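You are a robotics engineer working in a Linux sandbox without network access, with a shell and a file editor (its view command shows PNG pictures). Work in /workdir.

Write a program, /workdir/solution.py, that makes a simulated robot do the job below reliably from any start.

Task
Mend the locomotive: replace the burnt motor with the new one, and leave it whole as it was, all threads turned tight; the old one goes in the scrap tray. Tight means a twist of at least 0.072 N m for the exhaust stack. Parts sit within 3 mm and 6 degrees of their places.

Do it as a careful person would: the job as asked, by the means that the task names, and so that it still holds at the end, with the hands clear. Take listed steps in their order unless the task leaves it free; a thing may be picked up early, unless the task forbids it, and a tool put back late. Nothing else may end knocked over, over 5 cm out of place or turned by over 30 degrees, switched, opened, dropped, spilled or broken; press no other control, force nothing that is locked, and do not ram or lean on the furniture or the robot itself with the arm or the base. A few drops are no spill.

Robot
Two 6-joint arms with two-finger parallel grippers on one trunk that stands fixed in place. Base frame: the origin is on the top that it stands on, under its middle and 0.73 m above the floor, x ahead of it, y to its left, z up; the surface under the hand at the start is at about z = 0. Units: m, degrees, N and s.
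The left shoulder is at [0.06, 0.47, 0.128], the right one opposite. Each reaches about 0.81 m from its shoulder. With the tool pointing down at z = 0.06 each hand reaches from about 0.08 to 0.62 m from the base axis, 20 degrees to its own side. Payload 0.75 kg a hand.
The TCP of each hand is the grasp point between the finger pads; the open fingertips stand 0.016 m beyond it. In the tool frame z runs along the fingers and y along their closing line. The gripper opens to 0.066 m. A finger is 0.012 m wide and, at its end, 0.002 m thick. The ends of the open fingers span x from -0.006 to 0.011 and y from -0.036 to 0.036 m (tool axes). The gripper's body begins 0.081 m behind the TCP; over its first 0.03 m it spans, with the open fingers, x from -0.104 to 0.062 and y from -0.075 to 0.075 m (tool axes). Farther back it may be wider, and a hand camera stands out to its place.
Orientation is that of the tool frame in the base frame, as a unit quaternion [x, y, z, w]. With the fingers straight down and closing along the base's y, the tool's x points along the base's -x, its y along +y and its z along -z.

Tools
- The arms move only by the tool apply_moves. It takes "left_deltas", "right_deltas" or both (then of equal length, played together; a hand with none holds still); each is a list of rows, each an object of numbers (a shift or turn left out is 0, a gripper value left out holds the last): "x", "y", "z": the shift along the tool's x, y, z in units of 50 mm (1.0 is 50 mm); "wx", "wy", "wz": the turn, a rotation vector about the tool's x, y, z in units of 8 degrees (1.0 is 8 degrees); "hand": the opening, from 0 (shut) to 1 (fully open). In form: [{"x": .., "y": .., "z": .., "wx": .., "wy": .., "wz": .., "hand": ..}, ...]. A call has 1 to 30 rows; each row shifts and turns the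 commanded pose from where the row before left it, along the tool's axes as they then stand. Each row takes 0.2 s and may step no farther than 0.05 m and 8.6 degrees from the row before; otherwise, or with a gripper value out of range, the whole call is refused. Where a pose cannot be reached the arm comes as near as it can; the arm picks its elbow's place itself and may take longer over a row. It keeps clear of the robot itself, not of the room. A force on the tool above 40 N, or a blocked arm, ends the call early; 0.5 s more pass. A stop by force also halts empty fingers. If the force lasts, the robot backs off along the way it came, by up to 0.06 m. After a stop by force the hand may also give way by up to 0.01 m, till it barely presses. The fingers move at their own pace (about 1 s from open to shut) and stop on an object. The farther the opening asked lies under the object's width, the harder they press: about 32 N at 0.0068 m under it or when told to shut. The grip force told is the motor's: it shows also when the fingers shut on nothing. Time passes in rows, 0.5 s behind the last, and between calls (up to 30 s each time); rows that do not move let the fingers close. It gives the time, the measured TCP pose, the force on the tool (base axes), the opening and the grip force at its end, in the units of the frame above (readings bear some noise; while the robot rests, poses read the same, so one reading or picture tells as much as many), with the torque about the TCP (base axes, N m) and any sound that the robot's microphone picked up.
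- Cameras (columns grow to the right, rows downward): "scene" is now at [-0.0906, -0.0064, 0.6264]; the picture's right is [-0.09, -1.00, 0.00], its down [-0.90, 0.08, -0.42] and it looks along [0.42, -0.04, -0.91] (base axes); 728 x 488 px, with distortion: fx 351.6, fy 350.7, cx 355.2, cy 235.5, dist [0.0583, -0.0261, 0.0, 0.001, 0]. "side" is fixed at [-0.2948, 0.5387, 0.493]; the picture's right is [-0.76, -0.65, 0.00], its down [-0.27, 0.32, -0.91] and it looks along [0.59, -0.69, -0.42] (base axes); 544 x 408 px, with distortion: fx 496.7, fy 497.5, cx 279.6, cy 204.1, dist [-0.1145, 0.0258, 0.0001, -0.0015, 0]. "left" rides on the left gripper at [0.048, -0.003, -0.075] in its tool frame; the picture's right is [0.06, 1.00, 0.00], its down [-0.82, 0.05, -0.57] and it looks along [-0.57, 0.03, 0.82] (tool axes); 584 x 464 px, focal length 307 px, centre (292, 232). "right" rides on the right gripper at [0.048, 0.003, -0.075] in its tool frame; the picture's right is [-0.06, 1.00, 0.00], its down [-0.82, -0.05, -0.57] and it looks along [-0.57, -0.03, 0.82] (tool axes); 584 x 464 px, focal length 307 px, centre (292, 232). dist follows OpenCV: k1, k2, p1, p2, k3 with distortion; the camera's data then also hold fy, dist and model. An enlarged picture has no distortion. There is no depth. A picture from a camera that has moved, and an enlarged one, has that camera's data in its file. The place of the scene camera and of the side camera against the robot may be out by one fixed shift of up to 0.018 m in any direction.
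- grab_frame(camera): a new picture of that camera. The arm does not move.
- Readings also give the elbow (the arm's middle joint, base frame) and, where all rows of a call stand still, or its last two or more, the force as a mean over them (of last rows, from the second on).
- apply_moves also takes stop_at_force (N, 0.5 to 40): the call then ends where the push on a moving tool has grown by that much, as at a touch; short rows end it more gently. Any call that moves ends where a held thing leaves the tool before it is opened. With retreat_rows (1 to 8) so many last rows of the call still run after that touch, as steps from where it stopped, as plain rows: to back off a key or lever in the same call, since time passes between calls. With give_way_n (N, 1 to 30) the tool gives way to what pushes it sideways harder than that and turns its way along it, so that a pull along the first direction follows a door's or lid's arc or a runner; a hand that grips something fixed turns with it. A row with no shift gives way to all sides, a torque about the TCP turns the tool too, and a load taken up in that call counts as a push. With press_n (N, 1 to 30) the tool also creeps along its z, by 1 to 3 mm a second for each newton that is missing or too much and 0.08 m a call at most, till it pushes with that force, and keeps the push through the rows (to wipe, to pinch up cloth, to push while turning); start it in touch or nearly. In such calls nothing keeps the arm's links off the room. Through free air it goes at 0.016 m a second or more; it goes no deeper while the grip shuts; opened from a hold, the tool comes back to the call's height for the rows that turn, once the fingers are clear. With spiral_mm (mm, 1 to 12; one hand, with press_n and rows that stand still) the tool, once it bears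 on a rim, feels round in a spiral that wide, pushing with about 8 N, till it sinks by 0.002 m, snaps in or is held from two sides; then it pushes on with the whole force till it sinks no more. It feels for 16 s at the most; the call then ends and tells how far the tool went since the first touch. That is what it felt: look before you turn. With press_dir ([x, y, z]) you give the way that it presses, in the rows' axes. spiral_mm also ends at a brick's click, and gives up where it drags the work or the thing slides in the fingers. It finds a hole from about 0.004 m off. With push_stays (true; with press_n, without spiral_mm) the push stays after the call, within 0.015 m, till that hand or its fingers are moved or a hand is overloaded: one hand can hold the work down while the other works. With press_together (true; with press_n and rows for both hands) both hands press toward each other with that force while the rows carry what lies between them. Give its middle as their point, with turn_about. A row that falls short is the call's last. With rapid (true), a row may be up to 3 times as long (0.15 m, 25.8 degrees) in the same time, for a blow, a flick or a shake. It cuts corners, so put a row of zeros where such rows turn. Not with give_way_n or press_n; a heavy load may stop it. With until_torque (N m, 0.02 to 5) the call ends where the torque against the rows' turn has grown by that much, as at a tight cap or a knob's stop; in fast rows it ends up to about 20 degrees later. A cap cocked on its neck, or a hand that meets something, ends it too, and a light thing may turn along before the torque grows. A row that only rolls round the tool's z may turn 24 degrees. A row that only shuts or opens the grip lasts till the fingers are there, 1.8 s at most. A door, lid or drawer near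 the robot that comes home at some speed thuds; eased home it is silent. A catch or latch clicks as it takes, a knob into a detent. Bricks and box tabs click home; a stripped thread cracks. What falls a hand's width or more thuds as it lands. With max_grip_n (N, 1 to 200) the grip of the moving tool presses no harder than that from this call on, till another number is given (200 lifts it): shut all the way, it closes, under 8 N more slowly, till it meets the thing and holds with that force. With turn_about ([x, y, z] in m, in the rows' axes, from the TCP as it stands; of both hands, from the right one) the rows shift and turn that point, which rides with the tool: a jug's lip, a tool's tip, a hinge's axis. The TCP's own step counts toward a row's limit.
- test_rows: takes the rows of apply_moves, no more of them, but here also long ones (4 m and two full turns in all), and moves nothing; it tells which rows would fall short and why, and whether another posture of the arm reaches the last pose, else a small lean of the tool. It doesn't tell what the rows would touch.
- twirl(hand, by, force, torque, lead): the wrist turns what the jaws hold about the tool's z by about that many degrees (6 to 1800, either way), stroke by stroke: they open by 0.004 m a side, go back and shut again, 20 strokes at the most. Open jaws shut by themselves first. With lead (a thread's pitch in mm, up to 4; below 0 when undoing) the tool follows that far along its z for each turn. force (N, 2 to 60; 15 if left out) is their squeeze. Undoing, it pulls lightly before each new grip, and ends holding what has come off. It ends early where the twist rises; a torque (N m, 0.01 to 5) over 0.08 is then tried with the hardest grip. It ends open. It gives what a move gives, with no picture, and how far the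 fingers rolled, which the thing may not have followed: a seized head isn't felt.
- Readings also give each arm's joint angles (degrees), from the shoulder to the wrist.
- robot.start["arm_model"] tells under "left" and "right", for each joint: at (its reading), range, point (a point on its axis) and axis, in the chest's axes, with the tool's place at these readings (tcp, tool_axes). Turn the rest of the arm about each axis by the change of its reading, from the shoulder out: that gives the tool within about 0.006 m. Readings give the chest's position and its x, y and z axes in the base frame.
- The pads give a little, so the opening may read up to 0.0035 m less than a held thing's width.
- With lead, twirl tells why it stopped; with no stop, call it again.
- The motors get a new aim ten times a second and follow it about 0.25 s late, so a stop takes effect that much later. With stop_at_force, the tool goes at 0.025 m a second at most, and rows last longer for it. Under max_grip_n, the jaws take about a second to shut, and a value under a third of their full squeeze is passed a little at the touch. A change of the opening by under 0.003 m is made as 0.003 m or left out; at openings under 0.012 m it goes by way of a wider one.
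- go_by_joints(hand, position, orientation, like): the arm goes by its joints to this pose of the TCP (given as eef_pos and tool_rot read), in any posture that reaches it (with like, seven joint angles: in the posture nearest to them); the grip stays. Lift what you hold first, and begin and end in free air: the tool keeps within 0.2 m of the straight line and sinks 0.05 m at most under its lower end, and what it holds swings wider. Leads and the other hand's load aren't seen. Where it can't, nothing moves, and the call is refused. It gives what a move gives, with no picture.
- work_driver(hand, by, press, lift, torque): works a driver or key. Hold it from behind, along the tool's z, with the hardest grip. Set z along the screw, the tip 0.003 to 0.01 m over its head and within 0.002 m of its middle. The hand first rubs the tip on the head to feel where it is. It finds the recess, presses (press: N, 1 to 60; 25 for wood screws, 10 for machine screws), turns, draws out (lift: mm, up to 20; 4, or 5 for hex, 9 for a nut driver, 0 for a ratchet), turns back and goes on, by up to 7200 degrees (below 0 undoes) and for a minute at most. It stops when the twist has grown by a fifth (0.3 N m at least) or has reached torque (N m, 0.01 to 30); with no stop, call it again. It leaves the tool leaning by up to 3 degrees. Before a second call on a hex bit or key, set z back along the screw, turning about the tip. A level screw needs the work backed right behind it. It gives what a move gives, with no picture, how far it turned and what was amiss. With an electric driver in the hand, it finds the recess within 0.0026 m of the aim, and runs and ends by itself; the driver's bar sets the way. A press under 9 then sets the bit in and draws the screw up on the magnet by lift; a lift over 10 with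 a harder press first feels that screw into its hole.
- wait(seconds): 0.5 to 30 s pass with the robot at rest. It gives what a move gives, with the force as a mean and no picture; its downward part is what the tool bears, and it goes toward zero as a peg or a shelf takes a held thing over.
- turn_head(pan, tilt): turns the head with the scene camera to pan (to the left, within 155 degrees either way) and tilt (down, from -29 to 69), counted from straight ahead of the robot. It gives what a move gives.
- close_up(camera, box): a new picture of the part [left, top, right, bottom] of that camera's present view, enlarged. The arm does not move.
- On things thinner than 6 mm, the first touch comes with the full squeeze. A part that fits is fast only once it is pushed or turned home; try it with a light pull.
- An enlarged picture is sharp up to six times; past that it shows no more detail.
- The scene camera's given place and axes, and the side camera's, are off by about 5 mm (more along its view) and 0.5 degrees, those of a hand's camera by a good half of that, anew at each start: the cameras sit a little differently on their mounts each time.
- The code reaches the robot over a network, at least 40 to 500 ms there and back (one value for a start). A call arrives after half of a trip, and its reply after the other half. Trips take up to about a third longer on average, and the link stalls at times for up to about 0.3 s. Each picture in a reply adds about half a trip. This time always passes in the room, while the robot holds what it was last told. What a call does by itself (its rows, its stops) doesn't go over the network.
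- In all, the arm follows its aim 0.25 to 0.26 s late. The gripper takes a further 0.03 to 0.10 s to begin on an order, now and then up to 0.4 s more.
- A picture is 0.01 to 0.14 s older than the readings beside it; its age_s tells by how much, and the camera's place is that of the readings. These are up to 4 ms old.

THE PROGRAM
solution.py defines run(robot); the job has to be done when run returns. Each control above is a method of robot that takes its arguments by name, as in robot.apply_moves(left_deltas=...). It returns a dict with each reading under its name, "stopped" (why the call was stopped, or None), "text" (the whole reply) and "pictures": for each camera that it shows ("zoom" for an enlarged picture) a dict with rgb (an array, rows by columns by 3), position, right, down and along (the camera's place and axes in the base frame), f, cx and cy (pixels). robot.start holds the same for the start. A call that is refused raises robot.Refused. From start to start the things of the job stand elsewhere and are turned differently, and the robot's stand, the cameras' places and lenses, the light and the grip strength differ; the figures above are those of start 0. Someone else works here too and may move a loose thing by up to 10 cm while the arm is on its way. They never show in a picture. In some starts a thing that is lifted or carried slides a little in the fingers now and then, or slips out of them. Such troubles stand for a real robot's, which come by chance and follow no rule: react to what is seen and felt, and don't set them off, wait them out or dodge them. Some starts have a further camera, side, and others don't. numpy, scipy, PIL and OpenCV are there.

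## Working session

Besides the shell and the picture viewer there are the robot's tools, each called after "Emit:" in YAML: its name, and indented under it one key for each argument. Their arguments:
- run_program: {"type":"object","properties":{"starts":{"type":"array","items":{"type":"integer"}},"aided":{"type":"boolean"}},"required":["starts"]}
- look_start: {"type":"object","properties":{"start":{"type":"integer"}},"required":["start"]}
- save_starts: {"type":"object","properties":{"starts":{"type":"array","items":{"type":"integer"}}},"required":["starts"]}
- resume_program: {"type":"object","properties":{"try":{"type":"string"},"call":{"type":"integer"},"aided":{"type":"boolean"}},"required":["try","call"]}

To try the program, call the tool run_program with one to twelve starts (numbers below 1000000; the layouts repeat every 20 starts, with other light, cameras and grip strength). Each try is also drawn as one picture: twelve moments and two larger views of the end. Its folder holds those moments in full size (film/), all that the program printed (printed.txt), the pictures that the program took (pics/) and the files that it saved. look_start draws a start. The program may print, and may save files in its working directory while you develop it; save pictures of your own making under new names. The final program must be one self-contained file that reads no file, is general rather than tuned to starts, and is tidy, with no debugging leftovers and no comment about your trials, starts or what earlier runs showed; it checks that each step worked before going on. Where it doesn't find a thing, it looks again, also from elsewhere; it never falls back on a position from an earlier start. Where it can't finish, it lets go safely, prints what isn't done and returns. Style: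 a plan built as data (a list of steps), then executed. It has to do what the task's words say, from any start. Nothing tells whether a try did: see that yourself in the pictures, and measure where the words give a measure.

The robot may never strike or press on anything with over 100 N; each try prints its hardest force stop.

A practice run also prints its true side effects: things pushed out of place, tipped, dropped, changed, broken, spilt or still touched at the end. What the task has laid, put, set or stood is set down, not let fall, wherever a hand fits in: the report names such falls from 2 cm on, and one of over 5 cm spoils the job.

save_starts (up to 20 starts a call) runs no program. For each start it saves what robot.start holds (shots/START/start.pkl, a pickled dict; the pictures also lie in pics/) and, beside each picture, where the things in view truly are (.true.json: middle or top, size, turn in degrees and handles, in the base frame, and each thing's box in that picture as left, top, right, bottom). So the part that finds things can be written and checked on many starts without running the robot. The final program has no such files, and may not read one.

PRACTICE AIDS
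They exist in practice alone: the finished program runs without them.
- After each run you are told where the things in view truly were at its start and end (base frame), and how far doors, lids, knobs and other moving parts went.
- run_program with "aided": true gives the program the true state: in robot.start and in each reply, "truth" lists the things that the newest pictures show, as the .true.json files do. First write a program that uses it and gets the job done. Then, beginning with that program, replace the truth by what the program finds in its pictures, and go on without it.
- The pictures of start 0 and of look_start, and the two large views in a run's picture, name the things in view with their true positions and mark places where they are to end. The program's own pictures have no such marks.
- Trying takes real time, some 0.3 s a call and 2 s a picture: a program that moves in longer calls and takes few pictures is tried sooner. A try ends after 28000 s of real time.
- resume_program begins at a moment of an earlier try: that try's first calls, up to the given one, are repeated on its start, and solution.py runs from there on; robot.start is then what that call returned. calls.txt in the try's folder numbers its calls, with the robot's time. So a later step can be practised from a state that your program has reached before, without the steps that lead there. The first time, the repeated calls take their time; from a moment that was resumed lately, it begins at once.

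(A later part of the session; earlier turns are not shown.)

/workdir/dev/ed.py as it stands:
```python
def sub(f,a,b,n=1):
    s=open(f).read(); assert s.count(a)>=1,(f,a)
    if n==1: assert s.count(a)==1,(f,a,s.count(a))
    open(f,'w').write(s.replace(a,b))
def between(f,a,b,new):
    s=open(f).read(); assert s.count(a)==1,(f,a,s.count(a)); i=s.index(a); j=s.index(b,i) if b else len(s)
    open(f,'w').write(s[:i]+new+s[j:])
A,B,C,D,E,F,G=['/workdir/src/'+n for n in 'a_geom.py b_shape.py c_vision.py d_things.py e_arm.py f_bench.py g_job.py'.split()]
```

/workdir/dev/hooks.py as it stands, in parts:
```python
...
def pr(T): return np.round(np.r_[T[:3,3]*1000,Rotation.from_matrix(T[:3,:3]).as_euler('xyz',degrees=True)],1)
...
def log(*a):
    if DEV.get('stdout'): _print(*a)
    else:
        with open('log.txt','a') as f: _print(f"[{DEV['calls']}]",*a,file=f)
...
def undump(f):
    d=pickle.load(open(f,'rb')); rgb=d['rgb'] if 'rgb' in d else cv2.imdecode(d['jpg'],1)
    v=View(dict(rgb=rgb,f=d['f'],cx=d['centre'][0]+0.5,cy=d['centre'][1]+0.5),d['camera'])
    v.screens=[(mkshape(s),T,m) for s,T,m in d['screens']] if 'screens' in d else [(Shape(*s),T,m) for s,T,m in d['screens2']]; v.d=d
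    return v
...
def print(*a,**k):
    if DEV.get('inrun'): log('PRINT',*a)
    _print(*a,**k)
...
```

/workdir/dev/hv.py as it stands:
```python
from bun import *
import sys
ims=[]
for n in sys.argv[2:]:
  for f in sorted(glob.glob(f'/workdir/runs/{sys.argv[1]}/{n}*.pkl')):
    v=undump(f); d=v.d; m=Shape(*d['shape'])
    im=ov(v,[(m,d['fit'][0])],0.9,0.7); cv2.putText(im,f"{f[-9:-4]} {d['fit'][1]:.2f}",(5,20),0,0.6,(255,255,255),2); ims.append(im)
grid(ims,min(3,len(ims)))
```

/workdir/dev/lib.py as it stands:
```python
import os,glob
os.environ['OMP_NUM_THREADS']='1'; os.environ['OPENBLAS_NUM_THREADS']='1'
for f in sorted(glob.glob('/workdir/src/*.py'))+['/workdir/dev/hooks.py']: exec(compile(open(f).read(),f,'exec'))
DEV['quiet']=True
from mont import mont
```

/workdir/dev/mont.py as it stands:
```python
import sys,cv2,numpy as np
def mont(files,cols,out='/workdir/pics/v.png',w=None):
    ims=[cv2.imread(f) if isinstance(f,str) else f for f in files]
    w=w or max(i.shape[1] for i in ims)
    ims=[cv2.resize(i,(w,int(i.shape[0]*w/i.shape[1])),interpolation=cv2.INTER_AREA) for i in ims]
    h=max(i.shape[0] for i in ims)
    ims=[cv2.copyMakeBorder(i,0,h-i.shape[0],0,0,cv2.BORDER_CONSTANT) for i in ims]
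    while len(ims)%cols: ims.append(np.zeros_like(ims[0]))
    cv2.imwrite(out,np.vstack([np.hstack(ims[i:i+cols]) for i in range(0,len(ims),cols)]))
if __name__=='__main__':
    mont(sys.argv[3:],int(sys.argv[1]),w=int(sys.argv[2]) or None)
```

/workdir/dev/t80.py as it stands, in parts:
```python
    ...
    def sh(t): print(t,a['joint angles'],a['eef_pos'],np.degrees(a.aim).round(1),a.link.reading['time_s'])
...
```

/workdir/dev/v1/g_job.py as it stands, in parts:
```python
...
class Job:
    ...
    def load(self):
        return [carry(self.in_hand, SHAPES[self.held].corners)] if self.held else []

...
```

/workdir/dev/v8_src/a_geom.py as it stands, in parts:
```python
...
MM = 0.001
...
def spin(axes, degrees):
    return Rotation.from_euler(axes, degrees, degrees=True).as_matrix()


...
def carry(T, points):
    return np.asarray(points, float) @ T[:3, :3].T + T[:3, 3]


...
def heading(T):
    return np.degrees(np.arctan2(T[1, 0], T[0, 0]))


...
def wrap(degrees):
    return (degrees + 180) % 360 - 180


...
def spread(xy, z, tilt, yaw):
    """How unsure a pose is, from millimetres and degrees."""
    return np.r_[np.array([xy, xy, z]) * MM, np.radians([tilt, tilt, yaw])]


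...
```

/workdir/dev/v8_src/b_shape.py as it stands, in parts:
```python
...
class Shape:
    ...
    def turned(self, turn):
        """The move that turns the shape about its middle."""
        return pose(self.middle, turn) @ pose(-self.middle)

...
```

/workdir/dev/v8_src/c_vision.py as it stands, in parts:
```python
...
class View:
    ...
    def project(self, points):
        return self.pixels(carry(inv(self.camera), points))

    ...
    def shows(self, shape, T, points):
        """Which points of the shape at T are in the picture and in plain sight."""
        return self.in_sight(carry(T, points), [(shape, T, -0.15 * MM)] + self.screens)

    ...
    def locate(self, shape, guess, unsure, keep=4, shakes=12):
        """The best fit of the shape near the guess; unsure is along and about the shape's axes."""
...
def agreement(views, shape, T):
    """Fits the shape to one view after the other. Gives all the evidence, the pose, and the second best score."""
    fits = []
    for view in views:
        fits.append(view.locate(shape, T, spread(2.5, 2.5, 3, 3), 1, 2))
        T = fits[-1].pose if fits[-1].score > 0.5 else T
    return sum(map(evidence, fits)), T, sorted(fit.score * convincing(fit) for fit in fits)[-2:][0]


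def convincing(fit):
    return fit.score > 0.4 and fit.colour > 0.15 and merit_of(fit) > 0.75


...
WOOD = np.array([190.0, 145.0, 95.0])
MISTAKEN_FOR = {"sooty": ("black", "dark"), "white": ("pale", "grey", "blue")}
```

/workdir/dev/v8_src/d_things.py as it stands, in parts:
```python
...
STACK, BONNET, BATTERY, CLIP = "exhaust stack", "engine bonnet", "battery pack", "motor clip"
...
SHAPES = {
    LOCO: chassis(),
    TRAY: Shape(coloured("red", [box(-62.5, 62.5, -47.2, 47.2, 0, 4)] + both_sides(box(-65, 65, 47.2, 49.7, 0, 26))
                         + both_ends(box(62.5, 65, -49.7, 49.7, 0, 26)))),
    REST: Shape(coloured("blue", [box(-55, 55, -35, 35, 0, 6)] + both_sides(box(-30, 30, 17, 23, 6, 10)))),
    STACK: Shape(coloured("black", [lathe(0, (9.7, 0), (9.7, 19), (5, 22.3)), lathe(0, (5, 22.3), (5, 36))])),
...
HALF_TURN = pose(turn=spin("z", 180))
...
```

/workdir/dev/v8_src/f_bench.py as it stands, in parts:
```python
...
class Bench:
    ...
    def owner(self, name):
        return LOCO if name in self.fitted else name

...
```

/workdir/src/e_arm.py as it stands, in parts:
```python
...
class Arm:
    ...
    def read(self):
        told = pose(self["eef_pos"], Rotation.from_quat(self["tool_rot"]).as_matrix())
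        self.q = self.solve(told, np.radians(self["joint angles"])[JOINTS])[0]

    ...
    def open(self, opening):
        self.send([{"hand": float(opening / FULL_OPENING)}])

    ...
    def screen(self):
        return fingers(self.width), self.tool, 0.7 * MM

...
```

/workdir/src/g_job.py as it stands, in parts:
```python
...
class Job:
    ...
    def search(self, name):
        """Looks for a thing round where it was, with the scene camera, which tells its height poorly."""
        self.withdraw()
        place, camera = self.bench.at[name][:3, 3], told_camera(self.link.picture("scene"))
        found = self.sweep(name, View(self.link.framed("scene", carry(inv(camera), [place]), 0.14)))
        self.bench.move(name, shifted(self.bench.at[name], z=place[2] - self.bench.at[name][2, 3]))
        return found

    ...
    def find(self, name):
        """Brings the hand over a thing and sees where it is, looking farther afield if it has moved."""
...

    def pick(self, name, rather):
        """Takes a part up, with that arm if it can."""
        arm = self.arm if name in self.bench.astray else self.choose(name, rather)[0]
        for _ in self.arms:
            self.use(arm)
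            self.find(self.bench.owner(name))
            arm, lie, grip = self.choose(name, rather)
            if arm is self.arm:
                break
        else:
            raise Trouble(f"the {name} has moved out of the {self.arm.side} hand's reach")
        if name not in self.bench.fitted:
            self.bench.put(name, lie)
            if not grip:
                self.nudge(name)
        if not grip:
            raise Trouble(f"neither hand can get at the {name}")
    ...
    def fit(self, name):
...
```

```bash
cd /workdir; grep -n -E "STEP|PRINT|STOPPED|MOVED|INJ|DROP|choose|study|recover|spot |WAYS|over_seat" runs/047_start99/log.txt | cut -c1-200 | sed -n 12,140p
```

```text
95:[116] WILL DROP after 200
96:[116]   choose engine bonnet right w 56 pt [ 3. -0. 32.] tool down [-0.  0.  1.] part down [-0. -0. -1.] rest [-0. -0. -1.] usual
99:[119]   choose engine bonnet right w 56 pt [ 3. -0. 32.] tool down [0.   0.01 1.  ] part down [ 0.   -0.01 -1.  ] rest [-0. -0. -1.] usual
108:[126]   spot [ 365. -125.    0.    0.    0. -120.]
109:[128] INJECTED engine bonnet [ 344.1 -103.7  124.9   -0.1    0.  -121.8] w 0.0
110:[128] PRINT Trying to lift off the bonnet: the right hand was stopped: the held thing left the tool.
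111:[128]   recover right
117:[141]   H01 study engine bonnet lead [ 344.1 -104.2    0.1] score 0.97 mid [ 447. -172.   27.] down [-0.   -0.01  1.  ] T[ 443 -166   27]y-91t180 53s
118:[141]   choose engine bonnet right w 56 pt [ 0.  0. 12.] tool down [-0.53  0.01  0.85] part down [-0.   -0.01  1.  ] rest [-1. -0. -0.] 
120:[143]    WAYS 2 0 0.4 0 room 110 7 7
129:[152]   spot [ 410. -245.    0.    0.    0.  120.]
134:[174]   H02 study engine bonnet lead [ 396.5 -221.6   62. ] score 0.85 mid [ 411. -241.   63.] down [-1.   -0.01 -0.01] T[ 409 -236   62]y-58t90 59s
135:[174]   choose engine bonnet right w 56 pt [ 0.  0. 42.] tool down [ 0.71 -0.01  0.7 ] part down [-1.   -0.01 -0.01] rest [-0. -0. -1.] 
145:[186]   spot [ 455. -350.    0.    0.    0.  120.]
148:[203]   choose engine bonnet right w 56 pt [ 3. -0. 32.] tool down [-0.    0.01  1.  ] part down [-0.   -0.01 -1.  ] rest [-0. -0. -1.] usual
151:[206]   choose engine bonnet right w 56 pt [ 3. -0. 32.] tool down [-0.01  0.    1.  ] part down [-0.01 -0.   -1.  ] rest [-0. -0. -1.] usual
160:[215]   spot [ 440. -305.    0.    0.    0.  120.]
163:[227] === STEP 4 lift out the battery pack sim 626.8 real 1186 pics 39
164:[227]   choose battery pack right w 32 pt [ 2. -0. 10.] tool down [-0. -0.  1.] part down [-0.  0. -1.] rest [-0. -0. -1.] usual
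167:[229]   choose battery pack right w 32 pt [ 2. -0. 10.] tool down [-0. -0.  1.] part down [-0.  0. -1.] rest [-0. -0. -1.] usual
176:[240]   spot [ 365. -140.    0.    0.    0. -120.]
179:[254] === STEP 5 pull off the motor clip sim 689.3 real 1311 pics 42
180:[254]   choose motor clip right w 45 pt [ 2. -0. 20.] tool down [-0.  0.  1.] part down [-0. -0. -1.] rest [-0. -0. -1.] usual
183:[256]   choose motor clip right w 45 pt [ 2. -0. 20.] tool down [-0. -0.  1.] part down [-0.  0. -1.] rest [-0. -0. -1.] usual
188:[263]    over_seat 0.2 [-0.   0.   0.   0.6 -0.   0.1]
191:[265]    over_seat 11.2 [ 0.1  1.7 10.8  1.1 -0.   0.2]
196:[267]   spot [ 275. -200.    0.    0.    0. -120.]
199:[280] === STEP 6 put the burnt motor in the scrap tray sim 746.6 real 1426 pics 46
202:[282]   choose burnt motor right w 28 pt [ 2. -0. 14.] tool down [-0. -0.  1.] part down [-0.  0. -1.] rest [-0. -0. -1.] usual
205:[284]   choose burnt motor right w 28 pt [ 2. -0. 14.] tool down [-0. -0.  1.] part down [-0.  0. -1.] rest [-0. -0. -1.] usual
219:[307] === STEP 7 fit the new motor sim 811.4 real 1570 pics 52
220:[307]   choose new motor right w 28 pt [ 2. -0. 14.] tool down [ 0.02 -0.01  1.  ] part down [ 0.02  0.01 -1.  ] rest [-0. -0. -1.] usual
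223:[309]   choose new motor right w 28 pt [ 2. -0. 14.] tool down [ 0.   -0.01  1.  ] part down [ 0.    0.01 -1.  ] rest [-0. -0. -1.] usual
242:[339]    over_seat 1.3 [ 0.9 -0.6  1.1 -0.3 -0.3  0. ]
248:[344] === STEP 8 press the motor clip home sim 881.8 real 1688 pics 59
249:[344]   choose motor clip right w 45 pt [ 2. -0. 20.] tool down [-0.02 -0.    1.  ] part down [-0.02  0.   -1.  ] rest [-0. -0. -1.] usual
252:[346]   choose motor clip right w 45 pt [ 2. -0. 20.] tool down [-0. -0.  1.] part down [-0.  0. -1.] rest [-0. -0. -1.] usual
271:[372]    over_seat 1.4 [-0.4  0.4  1.1  0.5 -0.4  0.3]
279:[382] === STEP 9 fit the battery pack sim 962.8 real 1855 pics 66
280:[382]   choose battery pack right w 32 pt [ 2. -0. 10.] tool down [-0.02  0.01  1.  ] part down [-0.02 -0.01 -1.  ] rest [-0. -0. -1.] usual
283:[384]   choose battery pack right w 32 pt [ 2. -0. 10.] tool down [ 0. -0.  1.] part down [ 0.  0. -1.] rest [-0. -0. -1.] usual
302:[406]    over_seat 0.5 [0.2 0.  0.2 0.3 0.4 0.1]
308:[411] === STEP 10 fit the bonnet sim 1024.6 real 1979 pics 73
309:[411] WILL DROP after 103
310:[411]   choose engine bonnet right w 56 pt [ 3. -0. 32.] tool down [-0.    0.02  1.  ] part down [-0.   -0.02 -1.  ] rest [-0. -0. -1.] usual
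313:[413]   choose engine bonnet right w 56 pt [ 3. -0. 32.] tool down [0. 0. 1.] part down [ 0. -0. -1.] rest [-0. -0. -1.] usual
323:[425] INJECTED engine bonnet [ 438.6 -297.3   88.3   -0.6   -3.3  120.1] w 0.0
324:[425] PRINT Trying to fit the bonnet: the right hand was stopped: the held thing left the tool.
325:[425]   recover right
331:[437]    WAYS 2 0 0.4 0 room 57 54 54
332:[438]   H03 study engine bonnet lead [ 439.8 -299.1    0.1] score 0.94 mid [ 444. -295.   28.] down [-0.   -0.01 -1.  ] T[ 442 -290   27]y105t0 59s
333:[438]   choose engine bonnet right w 56 pt [ 3. -0. 32.] tool down [-0.    0.01  1.  ] part down [-0.   -0.01 -1.  ] rest [-0. -0. -1.] usual
342:[446]   spot [ 455. -335.    0.    0.    0.   90.]
349:[460]   choose engine bonnet right w 56 pt [ 3. -0. 32.] tool down [0.   0.02 1.  ] part down [ 0.   -0.02 -1.  ] rest [-0. -0. -1.] usual
352:[462]   choose engine bonnet right w 56 pt [ 3. -0. 32.] tool down [0. 0. 1.] part down [ 0. -0. -1.] rest [-0. -0. -1.] usual
355:[464] PRINT Trying to fit the bonnet: the engine bonnet is not where it was.
356:[464]   recover right
361:[476]   H04 study engine bonnet lead [ 453.4 -335.2    0.1] score 0.84 mid [ 552. -318.   27.] down [-0.    0.01 -1.  ] T[ 550 -312   27]y90t0 56s
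362:[476]   choose engine bonnet right w 56 pt [-3.  0. 32.] tool down [0.   0.01 1.  ] part down [-0.    0.01 -1.  ] rest [-0. -0. -1.] 
364:[478]    WAYS 2 0 0.4 0 room 77 17 17
373:[486]   spot [ 515. -350.    0.    0.    0.  -60.]
376:[501]   choose engine bonnet right w 56 pt [ 3. -0. 32.] tool down [ 0.01 -0.02  1.  ] part down [ 0.01  0.02 -1.  ] rest [-0. -0. -1.] usual
379:[504]   choose engine bonnet right w 56 pt [ 3. -0. 32.] tool down [ 0.01 -0.    1.  ] part down [ 0.01  0.   -1.  ] rest [-0. -0. -1.] usual
388:[511]   spot [ 485. -380.    0.    0.    0.  -60.]
395:[527]   choose engine bonnet right w 56 pt [ 3. -0. 32.] tool down [ 0.01 -0.02  1.  ] part down [ 0.01  0.02 -1.  ] rest [-0. -0. -1.] usual
398:[529]   choose engine bonnet right w 56 pt [ 3. -0. 32.] tool down [ 0.01 -0.    1.  ] part down [ 0.01  0.   -1.  ] rest [-0. -0. -1.] usual
413:[549] PRINT Trying to fit the bonnet: the engine bonnet has slid in the fingers.
414:[549]   recover right
416:[550]   spot [ 365. -125.    0.    0.    0. -120.]
425:[568]   choose engine bonnet right w 56 pt [ 3. -0. 32.] tool down [-0.02  0.01  1.  ] part down [-0.02 -0.01 -1.  ] rest [-0. -0. -1.] usual
428:[570]   choose engine bonnet right w 56 pt [ 3. -0. 32.] tool down [ 0. -0.  1.] part down [ 0.  0. -1.] rest [-0. -0. -1.] usual
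451:[601]    over_seat 9.6 [ 1.1  0.4  8.7  0.4 -0.6  0.2]
459:[617]    over_seat 10.3 [ 0.2  0.1  7.7  0.4 -2.2 -0.1]
467:[633]    over_seat 9.5 [-0.9  0.9  9.4  0.   0.  -0.2]
468:[633] PRINT Trying to fit the bonnet: the engine bonnet does not go into its seat.
469:[633]   recover right
471:[634]   spot [ 365. -125.    0.    0.    0. -120.]
480:[654]   choose engine bonnet right w 56 pt [ 3. -0. 32.] tool down [-0.01 -0.01  1.  ] part down [-0.01  0.01 -1.  ] rest [-0. -0. -1.] usual
483:[656]   choose engine bonnet right w 56 pt [ 3. -0. 32.] tool down [ 0. -0.  1.] part down [ 0.  0. -1.] rest [-0. -0. -1.] usual
506:[682]    over_seat 9.5 [ 0.7  0.1  8.6  0.5 -0.7  0.1]
514:[692]    over_seat 10.2 [ 0.8  0.2  8.1 -0.1 -1.9  0. ]
522:[702]    over_seat 10.1 [ 1.3  0.2  8.8 -0.1 -1.1  0.2]
523:[702] PRINT Trying to fit the bonnet: the engine bonnet does not go into its seat.
524:[702]   recover right
526:[703]   spot [ 365. -125.    0.    0.    0. -120.]
535:[722]   choose engine bonnet right w 56 pt [ 3. -0. 32.] tool down [-0.01 -0.01  1.  ] part down [-0.01  0.01 -1.  ] rest [-0. -0. -1.] usual
538:[724]   choose engine bonnet right w 56 pt [ 3. -0. 32.] tool down [ 0. -0.  1.] part down [ 0.  0. -1.] rest [-0. -0. -1.] usual
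561:[753]    over_seat 9.8 [ 2.1  0.5  8.1  0.1 -1.5  0.1]
569:[766]    over_seat 10.0 [ 1.2  0.1  7.8 -0.  -2.  -0.1]
577:[776]    over_seat 9.5 [-0.3  0.3  9.3  0.1 -0.2  0. ]
578:[776] PRINT Trying to fit the bonnet: the engine bonnet does not go into its seat.
579:[776]   recover right
581:[777]   spot [ 365. -125.    0.    0.    0. -120.]
590:[796]   choose engine bonnet right w 56 pt [ 3. -0. 32.] tool down [-0.02 -0.01  1.  ] part down [-0.02  0.01 -1.  ] rest [-0. -0. -1.] usual
593:[798]   choose engine bonnet right w 56 pt [ 3. -0. 32.] tool down [ 0. -0.  1.] part down [ 0.  0. -1.] rest [-0. -0. -1.] usual
616:[833]    over_seat 10.7 [ 0.7  0.6  7.9  0.2 -2.4 -0.3]
624:[848]    over_seat 10.5 [ 1.7 -0.7  8.3  0.2 -1.9 -0.1]
632:[861]    over_seat 9.9 [-0.5 -1.6  9.6  0.  -0.2  0. ]
633:[861] PRINT Trying to fit the bonnet: the engine bonnet does not go into its seat.
634:[861]   recover right
636:[862]   spot [ 365. -125.    0.    0.    0. -120.]
645:[882]   choose engine bonnet right w 56 pt [ 3. -0. 32.] tool down [-0.01 -0.01  1.  ] part down [-0.01  0.01 -1.  ] rest [-0. -0. -1.] usual
648:[884]   choose engine bonnet right w 56 pt [ 3. -0. 32.] tool down [ 0. -0.  1.] part down [ 0.  0. -1.] rest [-0. -0. -1.] usual
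671:[916]    over_seat 10.1 [-0.4 -1.   8.5  0.2 -1.4  0.3]
679:[926]    over_seat 9.6 [-0.4  0.6  9.3 -0.  -0.3  0. ]
687:[939]    over_seat 9.9 [-0.3  1.   8.4 -0.4 -1.2 -0.1]
688:[939] PRINT Trying to fit the bonnet: the engine bonnet does not go into its seat.
689:[939] PRINT GAVE UP at fit the bonnet
```

```bash
cd /workdir; sed -n 349,412p runs/047_start99/log.txt | cut -c1-200; cd dev; python hv.py 047_start99 H03 H04; python - <<'E'
from lib import *
for n in ('H03','H04'):
    d=undump(f'/workdir/runs/047_start99/{n}_0.pkl').d; print(pr(d['fit'][0]),pr(d['guess']))
E
```

```text
[460]   choose engine bonnet right w 56 pt [ 3. -0. 32.] tool down [0.   0.02 1.  ] part down [ 0.   -0.02 -1.  ] rest [-0. -0. -1.] usual
[460]   find right engine bonnet
[462]    L118 l bonnet s=0.92 c=0.98 v=2.3 d=[ 0.3  0.6 -0.1  0.2  0.1  0. ] T[ 452 -330   27]y90t0
[462]   choose engine bonnet right w 56 pt [ 3. -0. 32.] tool down [0. 0. 1.] part down [ 0. -0. -1.] rest [-0. -0. -1.] usual
[462]   reach_for right engine bonnet
[464]    L119 l bonnet s=0.03 c=0.01 v=1.8 BAD d=[-0.   2.2 -0.1 -0.1 -0.  -0.1] T[ 550 -312   27]y90t0
[464] PRINT Trying to fit the bonnet: the engine bonnet is not where it was.
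[464]   recover right
[467]   find right locomotive
[469]    L120 l locomot s=0.79 c=0.90 v=9.7 d=[-0.2  0.5  0.1 -0.2  0.1  0. ] T[283 -23  56]y-126t0
[469]   find right engine bonnet
[469]   hunt right engine bonnet
[476]   H04 study engine bonnet lead [ 453.4 -335.2    0.1] score 0.84 mid [ 552. -318.   27.] down [-0.    0.01 -1.  ] T[ 550 -312   27]y90t0 56s
[476]   choose engine bonnet right w 56 pt [-3.  0. 32.] tool down [0.   0.01 1.  ] part down [-0.    0.01 -1.  ] rest [-0. -0. -1.] 
[476]   reach_for right engine bonnet
[478]    WAYS 2 0 0.4 0 room 77 17 17
[479]    L121 l bonnet s=0.92 c=0.99 v=1.8 d=[-0.4  0.6  0.2 -0.3 -0.   0. ] T[ 550 -312   27]y90t0
[482]    settle 2 [0.4 0.9 1.7 0.2 0.2 0.4]
[483]    shut 0.0553 24.3
[484]   lift right
[486]    L122 l bonnet s=0.92 c=1.00 v=1.6 d=[ 0.7  0.  -0.1  0.2  0.2  0.2] T[ 547 -313   42]y90t2
[486]    L123 l bonnet s=0.92 c=1.00 v=1.6 d=[ 0.7  0.  -0.1  0.2  0.2  0.2] T[ 547 -313   42]y90t2
[486]    NOT well held [  2.9  -0.1  -1.8   0.2  -0.1 179.8]
[486]   park right
[486]   spot [ 515. -350.    0.    0.    0.  -60.]
[498]    lower None 53.2/-1 52.0/1 51.2/2 49.2/1 45.6/-0 43.9/0 43.4/2 42.4/2 42.4/7 42.3/9
[498]   release right
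[501]   choose engine bonnet right w 56 pt [ 3. -0. 32.] tool down [ 0.01 -0.02  1.  ] part down [ 0.01  0.02 -1.  ] rest [-0. -0. -1.] usual
[501]   find right engine bonnet
[504]    L124 l bonnet s=0.91 c=0.96 v=2.2 d=[ 0.   0.4 -0.2 -0.   0.5  0.1] T[ 512 -343   27]y120t0
[504]   choose engine bonnet right w 56 pt [ 3. -0. 32.] tool down [ 0.01 -0.    1.  ] part down [ 0.01  0.   -1.  ] rest [-0. -0. -1.] usual
[504]   reach_for right engine bonnet
[506]    L125 l bonnet s=0.88 c=0.87 v=1.8 d=[ 0.1  0.5 -0.3  0.   0.2 -0.1] T[ 512 -343   27]y120t0
[507]    settle 0 [ 0.7  0.1 -0.4  0.1  0.  -0.1]
[508]    shut 0.0553 24.2
[509]   lift right
[511]    L126 l bonnet s=0.83 c=0.74 v=1.6 d=[ 0.6  0.   0.2 -0.1  0.3  0.1] T[ 513 -343   53]y120t0
[511]    L127 l bonnet s=0.79 c=0.74 v=1.6 d=[ 0.8 -0.   0.2 -0.1  0.4  0.1] T[ 513 -343   53]y120t0
[511]   park right
[511]   spot [ 485. -380.    0.    0.    0.  -60.]
[521]    lower None 52.4/1 48.2/-1 47.9/2 47.2/2 44.8/1 44.7/5 44.6/6 44.5/8
[521]   release right
[524]   confirm right battery pack
[527]    L128 l locomot s=0.79 c=0.87 v=6.7 d=[ 0.4 -0.1  0.  -0.1 -0.1 -0. ] T[283 -23  56]y-126t0
[527]    L129 l pack s=0.93 c=0.96 v=7.6 d=[ 0.6  0.3  0.6  0.1 -0.1  0.2] T[270 -41  72]y-126t0
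[527]    L130 l pack s=0.93 c=0.95 v=7.6 d=[ 0.8  0.4  0.9  0.4 -0.5  0.2] T[270 -41  72]y-126t0
[527]   choose engine bonnet right w 56 pt [ 3. -0. 32.] tool down [ 0.01 -0.02  1.  ] part down [ 0.01  0.02 -1.  ] rest [-0. -0. -1.] usual
[527]   find right engine bonnet
[529]    L131 l bonnet s=0.90 c=0.97 v=2.2 d=[-0.9 -0.1 -0.1 -0.1  0.5  0. ] T[ 482 -373   27]y121t0
[529]   choose engine bonnet right w 56 pt [ 3. -0. 32.] tool down [ 0.01 -0.    1.  ] part down [ 0.01  0.   -1.  ] rest [-0. -0. -1.] usual
[529]   reach_for right engine bonnet
[531]    L132 l bonnet s=0.88 c=0.86 v=1.8 d=[ 0.1  0.7 -0.6  0.   0.  -0.1] T[ 482 -373   27]y121t0
[534]    settle 2 [-0.4  0.2 -2.   0.1 -0.  -0.2]
[535]    shut 0.0553 23.3
[536]   lift right
[538]    L133 l bonnet s=0.87 c=0.73 v=1.6 d=[ 0.5 -0.1  0.3 -0.3  0.4 -0.1] T[ 481 -372   55]y120t0
[538]    L134 l bonnet s=0.87 c=0.73 v=1.6 d=[ 0.6 -0.1  0.3 -0.3  0.4 -0. ] T[ 481 -372   55]y120t0
[538]   offer right
[538]   find right locomotive
[541]    L135 l locomot s=0.71 c=0.68 v=6.4 d=[-0.7  0.  -0.2  0.  -0.2  0.2] T[283 -23  56]y-126t0
[547]    settle 5 [ 0.5 -1.3 -1.3  1.5 -0.2 -0.2]
[549]    L136 l bonnet s=0.88 c=0.97 v=1.6 d=[ 0.2  0.2 -4.1  0.2 -0.2 -0. ] T[269 -48 109]y54t2
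[549]    L137 l bonnet s=0.88 c=0.97 v=1.6 d=[ 0.2  0.2 -4.1  0.2 -0.2 -0. ] T[269 -48 109]y54t2
[549]    NOT well held [ 1.3 -0.1  5.8 -0.1 -0.2  0.1]
[ 443.9 -295.4    1.     0.4   -0.1  104.7] [ 439.8 -299.1    0.1   -0.     0.   120. ]
[ 551.3 -317.7    0.2   -0.8   -0.1  -90.4] [ 453.4 -335.2    0.1    0.2    0.1   89.8]
```

View /workdir/pics/v.png

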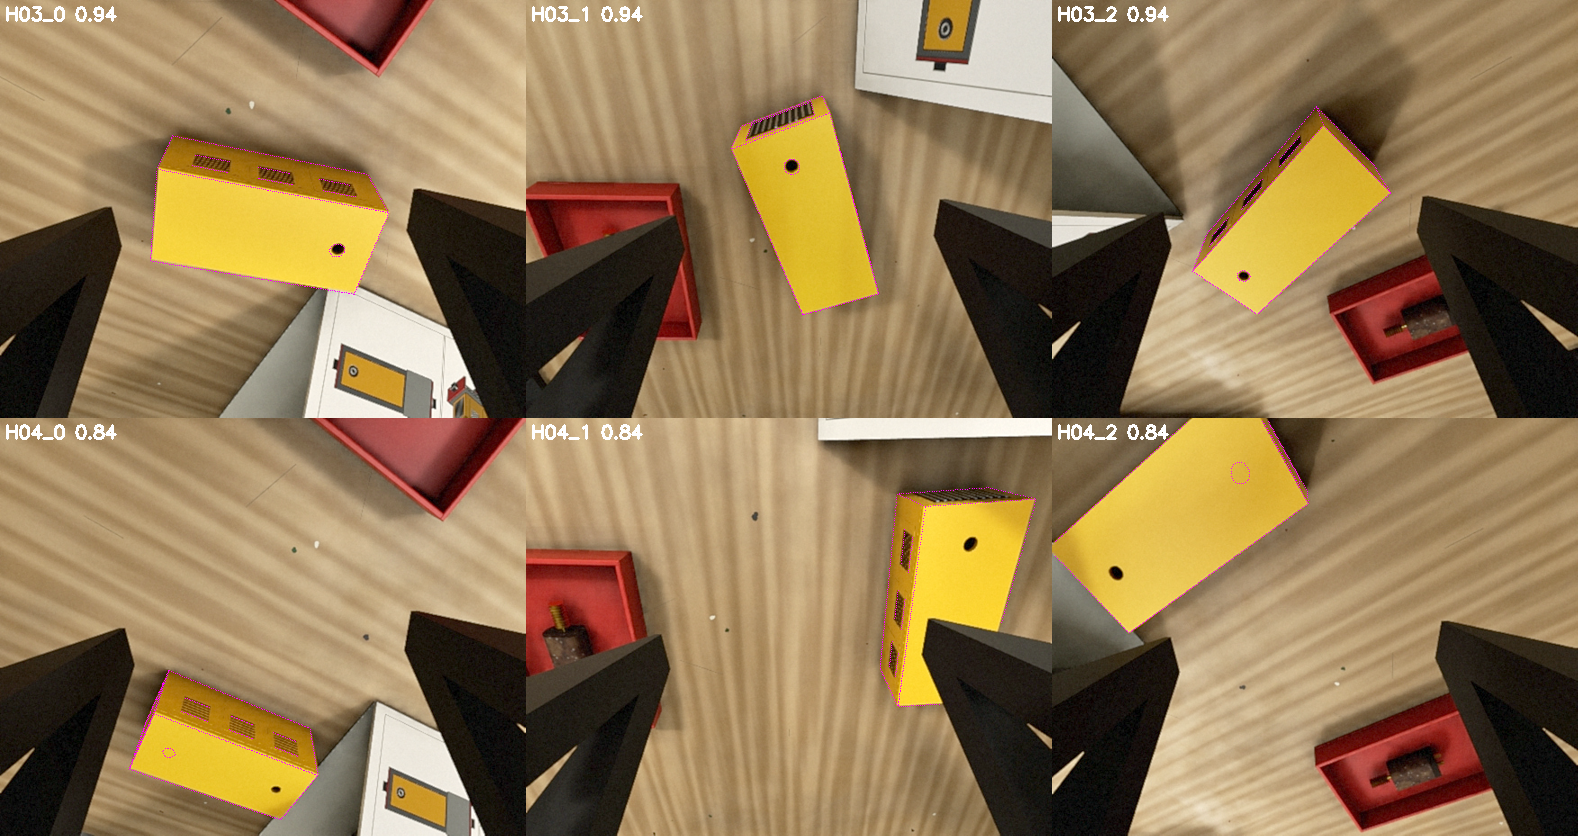

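```bash
cd /workdir/dev; cat > flip.py <<'E'
from lib import *
vs=[undump(f) for f in sorted(glob.glob('/workdir/runs/047_start99/H04_*.pkl'))]; T=vs[0].d['fit'][0]; sh=SHAPES[BONNET]
for A in (T,T@HALF_TURN,T@sh.turned(spin('xz',(0,180)))):
    print(pr(A),[tuple(np.round(v.locate(sh,A,spread(2.5,2.5,3,3),1,2)[1:],2)) for v in vs],agreement(vs,sh,A)[0])
E
python flip.py; python lv.py 047_start99 118 124 131 135 136 121; sed -n 1,126p ../src/b_shape.py | grep -n "def \|\"\"\""
```

```text
[ 551.3 -317.7    0.2   -0.8   -0.1  -90.4] [(np.float64(0.84), np.float64(0.99), np.float64(5.6)), (np.float64(0.95), np.float64(0.86), np.float64(3.67)), (np.float64(0.84), np.float64(0.99), np.float64(2.49))] 4.204388370739689
[ 551.3 -317.7    0.2    0.8    0.1   89.6] [(np.float64(0.85), np.float64(0.99), np.float64(4.86)), (np.float64(0.88), np.float64(0.89), np.float64(4.4)), (np.float64(0.93), np.float64(0.98), np.float64(2.12))] 4.136367266642631
[ 551.3 -317.8    0.2    0.8    0.1   89.6] [(np.float64(0.85), np.float64(0.99), np.float64(4.86)), (np.float64(0.88), np.float64(0.89), np.float64(4.4)), (np.float64(0.92), np.float64(0.98), np.float64(2.12))] 4.1363760146924164
3:def box(x0, x1, y0, y1, z0, z1):
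7:def bevelled(x0, x1, y0, y1, z0, z1, bevel):
12:def lathe(x, *rings, sides=24):
13:    """An upright solid of revolution at x, from (radius, z) rings."""
18:def prism(x0, x1, outline):
22:def both_sides(*solids):
26:def both_ends(*solids):
30:def coloured(colour, solids, at=(0, 0, 0)):
35:    """A rigid thing: (colour, corners) of convex solids, and lines. A solid without a colour only hides."""
37:    def __init__(self, solids, lines=()):
65:    def laid(self, down, turn=np.eye(3)):
66:        """The shape's pose on the table, turned on the shortest way till that side of it is down."""
70:    def turned(self, turn):
71:        """The move that turns the shape about its middle."""
75:    def skin(self, grain):
76:        """Points all over the shape, about that far apart."""
80:    def distance(self, points):
81:        """About how far the nearest of the points is from the shape; below zero if it is inside."""
85:    def hides(self, eye, points, margin=-0.15 * MM):
86:        """Which of the points lie behind the shape, seen from the eye."""
96:    def edge_points(self, eye, step):
97:        """Points and directions on the edges that face the eye, about step radians apart."""
109:    def face_points(self, count):
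110:        """Points strewn over the faces, with their colours."""
117:def joined(placed):
118:    """One shape from (shape, pose) pairs."""
123:def unit(v):
```

View /workdir/pics/v.png

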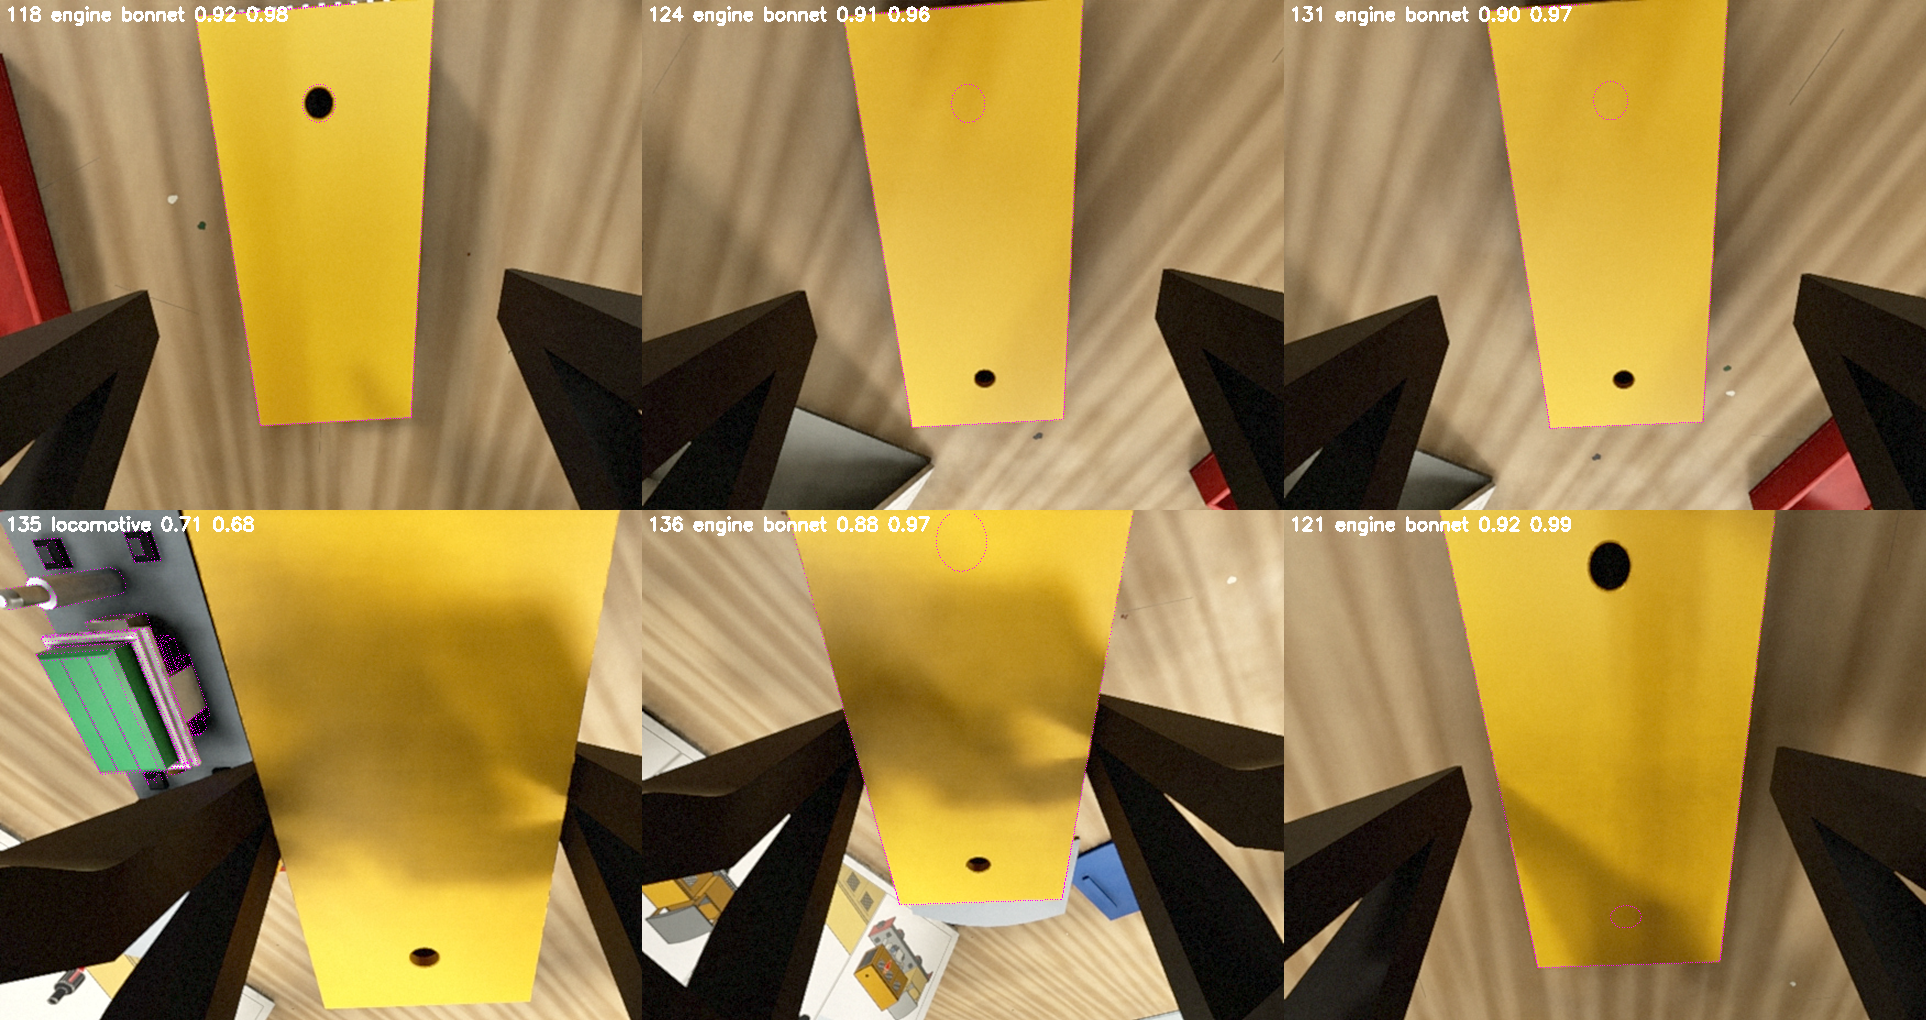

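```bash
cd /workdir/dev; python - <<'E'
from ed import *
sub(C,'''    """Fits the shape to one view after the other. Gives all the evidence, the pose, and the second best score."""''',
'''    """Fits the shape to one view after the other. Gives all the evidence, the pose, and the second best score,
    for which a shape that is mostly hidden counts less."""''')
sub(C,'''    return sum(map(evidence, fits)), T, sorted(fit.score * convincing(fit) for fit in fits)[-2:][0]''',
'''    scores = sorted(fit.score * convincing(fit) * min(1, fit.length / 1.3) for fit in fits)
    return sum(map(evidence, fits)), T, scores[-2:][0]''')
sub(C,'''MISTAKEN_FOR = {"sooty": ("black", "dark"),''','''MISTAKEN_FOR = {"sooty": ("black", "dark", None),''')
sub(G,'''    def pick(self, name, rather):''','''    def face_bonnet(self):
        """Turns the bonnet's pose end for end if the dark hole in its top shows at the other end."""
        view, T = self.screen(self.arm.view(), BONNET), self.bench.at[BONNET]
        ends = np.array([[42, 0, 54], [-42, 0, 54]]) * MM
        if view.shows(SHAPES[BONNET], T, ends).all():
            front, back = (view.image[v, u].sum() for u, v in view.project(carry(T, ends)).astype(int))
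            self.bench.at[BONNET] = T @ HALF_TURN if back < 0.35 * front else T

    def pick(self, name, rather):''')
sub(G,'''            self.find(self.bench.owner(name))
            arm, lie''','''            self.find(self.bench.owner(name))
            if self.bench.owner(name) == BONNET:
                self.face_bonnet()
            arm, lie''')
E
cat > flip2.py <<'E'
from lib import *
import collections
res=[]
for f in sorted(glob.glob('/workdir/runs/04[4-7]*/L*.pkl'))+sorted(glob.glob('/workdir/runs/04*/H*.pkl')):
    d=pickle.load(open(f,'rb'))
    if d['name_']!=BONNET or d['fit'][1]<0.6: continue
    t=[t for t in d['truth'] or [] if t['name'].endswith('bonnet') and 'centre' in t]
    if not t or t[0]['tilt']>5 or t[0]['centre'][2]>0.03: continue
    view=undump(f); T=d['fit'][0]; ends=np.array([[42,0,54],[-42,0,54]])*MM
    right=abs(wrap(heading(T)-t[0]['yaw']))<90
    if view.shows(SHAPES[BONNET],T,ends).all():
        a,b=(view.image[v,u].sum() for u,v in view.project(carry(T,ends)).astype(int))
        res.append((round(float((a/b) if right else (b/a)),2),f[14:],right))
    else: res.append((9,f[14:],right))
res.sort(); print(len(res),sum(r[0]==9 for r in res)); print([r for r in res if r[0]<9][-12:]); print([r for r in res if not r[2]][:30]); print([r[1] for r in res if r[0]==9])
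E
python flip2.py
```

```text
104 4
[(0.02, '047_start99/L041.pkl', np.True_), (0.02, '047_start99/L125.pkl', np.False_), (0.02, '047_start99/L132.pkl', np.False_), (0.02, '047_start99/L223.pkl', np.False_), (0.03, '042_start55/H04_2.pkl', np.True_), (0.03, '047_start85/H04_2.pkl', np.True_), (0.03, '047_start99/L108.pkl', np.True_), (0.03, '047_start99/L121.pkl', np.False_), (0.04, '047_start87/H02_1.pkl', np.True_), (0.09, '047_start87/H03_1.pkl', np.True_), (0.11, '047_start99/H04_0.pkl', np.False_), (0.22, '042_start45/H05_1.pkl', np.True_)]
[(0.0, '047_start99/L124.pkl', np.False_), (0.0, '047_start99/L131.pkl', np.False_), (0.01, '047_start99/H04_2.pkl', np.False_), (0.01, '047_start99/L142.pkl', np.False_), (0.01, '047_start99/L143.pkl', np.False_), (0.01, '047_start99/L169.pkl', np.False_), (0.01, '047_start99/L170.pkl', np.False_), (0.01, '047_start99/L196.pkl', np.False_), (0.01, '047_start99/L197.pkl', np.False_), (0.01, '047_start99/L224.pkl', np.False_), (0.01, '047_start99/L250.pkl', np.False_), (0.01, '047_start99/L251.pkl', np.False_), (0.02, '047_start99/L125.pkl', np.False_), (0.02, '047_start99/L132.pkl', np.False_), (0.02, '047_start99/L223.pkl', np.False_), (0.03, '047_start99/L121.pkl', np.False_), (0.11, '047_start99/H04_0.pkl', np.False_), (9, '047_start99/H04_1.pkl', np.False_)]
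['042_start45/H05_2.pkl', '047_start85/H04_1.pkl', '047_start87/H03_2.pkl', '047_start99/H04_1.pkl']
```

```bash
cd /workdir; n=$(grep -n STOPPED runs/047_start87/log.txt | head -1 | cut -d: -f1); sed -n "$((n-28)),$((n+22))p" runs/047_start87/log.txt | cut -c1-220
```

```text
[340] === STEP 10 fit the bonnet sim 802.9 real 1661 pics 65
[340] WILL DROP after 213
[340]   choose engine bonnet right w 56 pt [ 3. -0. 32.] tool down [-0.02 -0.01  1.  ] part down [-0.02  0.01 -1.  ] rest [-0. -0. -1.] usual
[340]   find right engine bonnet
[342]    L100 l bonnet s=0.91 c=0.99 v=2.0 d=[-1.   0.4 -0.1 -0.   0.  -0. ] T[ 298 -170   27]y-120t0
[342]   choose engine bonnet right w 56 pt [ 3. -0. 32.] tool down [ 0. -0.  1.] part down [ 0.  0. -1.] rest [-0. -0. -1.] usual
[342]   reach_for right engine bonnet
[344]    L101 l bonnet s=0.89 c=0.99 v=1.7 d=[-0.3  0.2 -0.3  0.  -0.3 -0. ] T[ 298 -170   27]y-120t0
[348]    settle 3 [-0.4  0.4 -0.7 -0.6 -0.2  0.1]
[349]    shut 0.0554 18.6
[350]   lift right
[352]    L102 l bonnet s=0.90 c=0.98 v=1.5 d=[0.5 0.2 0.3 0.3 0.2 0.2] T[ 293 -167   55]y-120t2
[352]    L103 l bonnet s=0.89 c=0.98 v=1.6 d=[0.2 0.2 0.2 0.4 0.  0.2] T[ 293 -167   55]y-120t2
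[352]   offer right
[352]   find right locomotive
[354]    L104 l locomot s=0.75 c=0.51 v=5.1 d=[ 1.  -0.7 -0.5 -0.6 -0.  -0.1] T[222 -57  56]y-119t0
[356] INJECTED engine bonnet [ 277.4 -122.8  129.3   -1.    -0.1 -119. ] w 0.0
[356] PRINT Trying to fit the bonnet: the right hand was stopped: the held thing left the tool.
[356]   recover right
[358]    shut 0.0 25.9
[360]   find right locomotive
[362]    L105 l locomot s=0.78 c=0.88 v=9.8 d=[-1.3  0.8  0.7 -0.   0.2  0.2] T[222 -57  56]y-119t0
[362]   find right engine bonnet
[362]   hunt right engine bonnet
[369]   H02 study engine bonnet lead [ 277.8 -122.9    0.1] score 0.95 mid [ 309. -150.   26.] down [-0.01  0.   -1.  ] T[ 318 -148   27]y-115t0 57s
[369]   choose engine bonnet right w 56 pt [ 3. -0. 32.] tool down [-0.01 -0.    1.  ] part down [-0.01  0.   -1.  ] rest [-0. -0. -1.] usual
[369]   reach_for right engine bonnet
[371]    L106 l bonnet s=0.34 c=0.48 v=1.6 BAD d=[ 0.6 10.4  0.2 -2.2 -0.   0.1] T[ 305 -204   27]y-115t0
[373] STOPPED apply_moves stopped in row 12 (right hand): the force on the tool passed its limit at 42 N (the readings are from after the stop); the commanded pose is now the measured one
[373] TEXT apply_moves ['stops so far: 1, the hardest at 42 N', 'stopped in row 12 (right hand): the force on the tool passed its limit at 42 N (the readings are from after the stop); the commanded pose is now the measur
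[373] PRINT Trying to fit the bonnet: the right hand was stopped: stopped in row 12 (right hand): the force on the tool passed its limit at 42 N (the readings are from after the stop); the commanded pose is now the measu
[373]   recover right
[374] TEXT wait ['stops so far: 1, the hardest at 42 N']
[375] TEXT apply_moves ['stops so far: 1, the hardest at 42 N']
[376] TEXT apply_moves ['stops so far: 1, the hardest at 42 N']
[376]   find right locomotive
[377] TEXT apply_moves ['stops so far: 1, the hardest at 42 N']
[378]    L107 l locomot s=0.76 c=0.89 v=9.6 d=[ 0.1 -0.2 -0.1 -0.2  0.2  0.1] T[222 -57  56]y-119t0
[378]   find right engine bonnet
[378]   hunt right engine bonnet
[379] TEXT apply_moves ['stops so far: 1, the hardest at 42 N']
[381] TEXT apply_moves ['stops so far: 1, the hardest at 42 N']
[383] TEXT apply_moves ['stops so far: 1, the hardest at 42 N']
[384] TEXT apply_moves ['stops so far: 1, the hardest at 42 N']
[385]   H03 study engine bonnet lead [ 308.5 -149.7   -0.5] score 0.97 mid [ 301. -202.   27.] down [-0.01  0.01 -1.  ] T[ 311 -200   27]y-114t0 59s
[385]   choose engine bonnet right w 56 pt [-3.  0. 32.] tool down [0.01 0.01 1.  ] part down [-0.01  0.01 -1.  ] rest [-0. -0. -1.] 
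[385]   reach_for right engine bonnet
[386] TEXT apply_moves ['stops so far: 1, the hardest at 42 N']
[387] TEXT apply_moves ['stops so far: 1, the hardest at 42 N']
[387]    WAYS 2 0 0.4 0 room 38 30 39
[388]    L108 l bonnet s=0.92 c=0.99 v=1.7 d=[-1.8 -0.4 -0.3 -0.3 -0.7  0. ] T[ 311 -200   27]y-114t0
```

```bash
cd /workdir; python - <<'E'
import glob,re
n=0
for f in sorted(glob.glob('runs/0[34]*/log.txt')):
    L=[l for l in open(f).read().split('\n') if 'TEXT' not in l and 'WAYS' not in l]
    for i,l in enumerate(L):
        if 'reach_for' in l and any('study' in x for x in L[i-3:i]):
            n+=1
            j=i+1
            while ' l ' in L[j]:
                if 'BAD' in L[j] or float(re.search(r's=([\d.]+)',L[j])[1])<0.5:
                    nxt=[x for x in L[j+1:j+8] if 'PRINT' in x or 'lift right' in x or 'lift left' in x]
                    print(f[5:-8],L[j][:125].strip(),'|',re.sub(r'.*: ','',nxt[0])[:50] if nxt else '')
                j+=1
print(n)
E
```

```text
039_start46 [291]    L066 l clip s=0.01 c=0.23 v=12.9 BAD d=[ 0.4  1.  -0.1 -0.2 -0.  -0.5] T[ 155 -249   15]y-63t0 | the fingers did not close on the motor clip.
039_start51 [436]    L069 l clip s=0.00 c=0.00 v=0.0 BAD d=[-0.  0.  0.  0.  0.  0.] T[ 142 -202   15]y-121t0 | the right hand does not get to its place.
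046_start60 [258]    L054 l motor s=0.01 c=0.00 v=3.1 BAD d=[ 0.  -0.   0.6  0.  -0.1 -0. ] T[ 79 -83  11]y26t0 | the fingers did not close on the new motor.
046_start62 [373]    L089 l pack s=0.07 c=0.07 v=8.1 BAD d=[ 2.1 14.3  3.7  0.7 -0.9 -0. ] T[ 293 -197    8]y1t0 | the fingers did not close on the battery pack.
047_start87 [371]    L106 l bonnet s=0.34 c=0.48 v=1.6 BAD d=[ 0.6 10.4  0.2 -2.2 -0.   0.1] T[ 305 -204   27]y-115t0 | the force on the tool passed its limit at 42 N (th
047_start93 [173]    L034 l stack s=0.34 c=0.95 v=0.6 BAD d=[ 2.1  0.2 -2.7  0.5 -0.4 -0. ] T[ 245 -230   10]y-74t90 | the force on the tool passed its limit at 40 N (th
184
```

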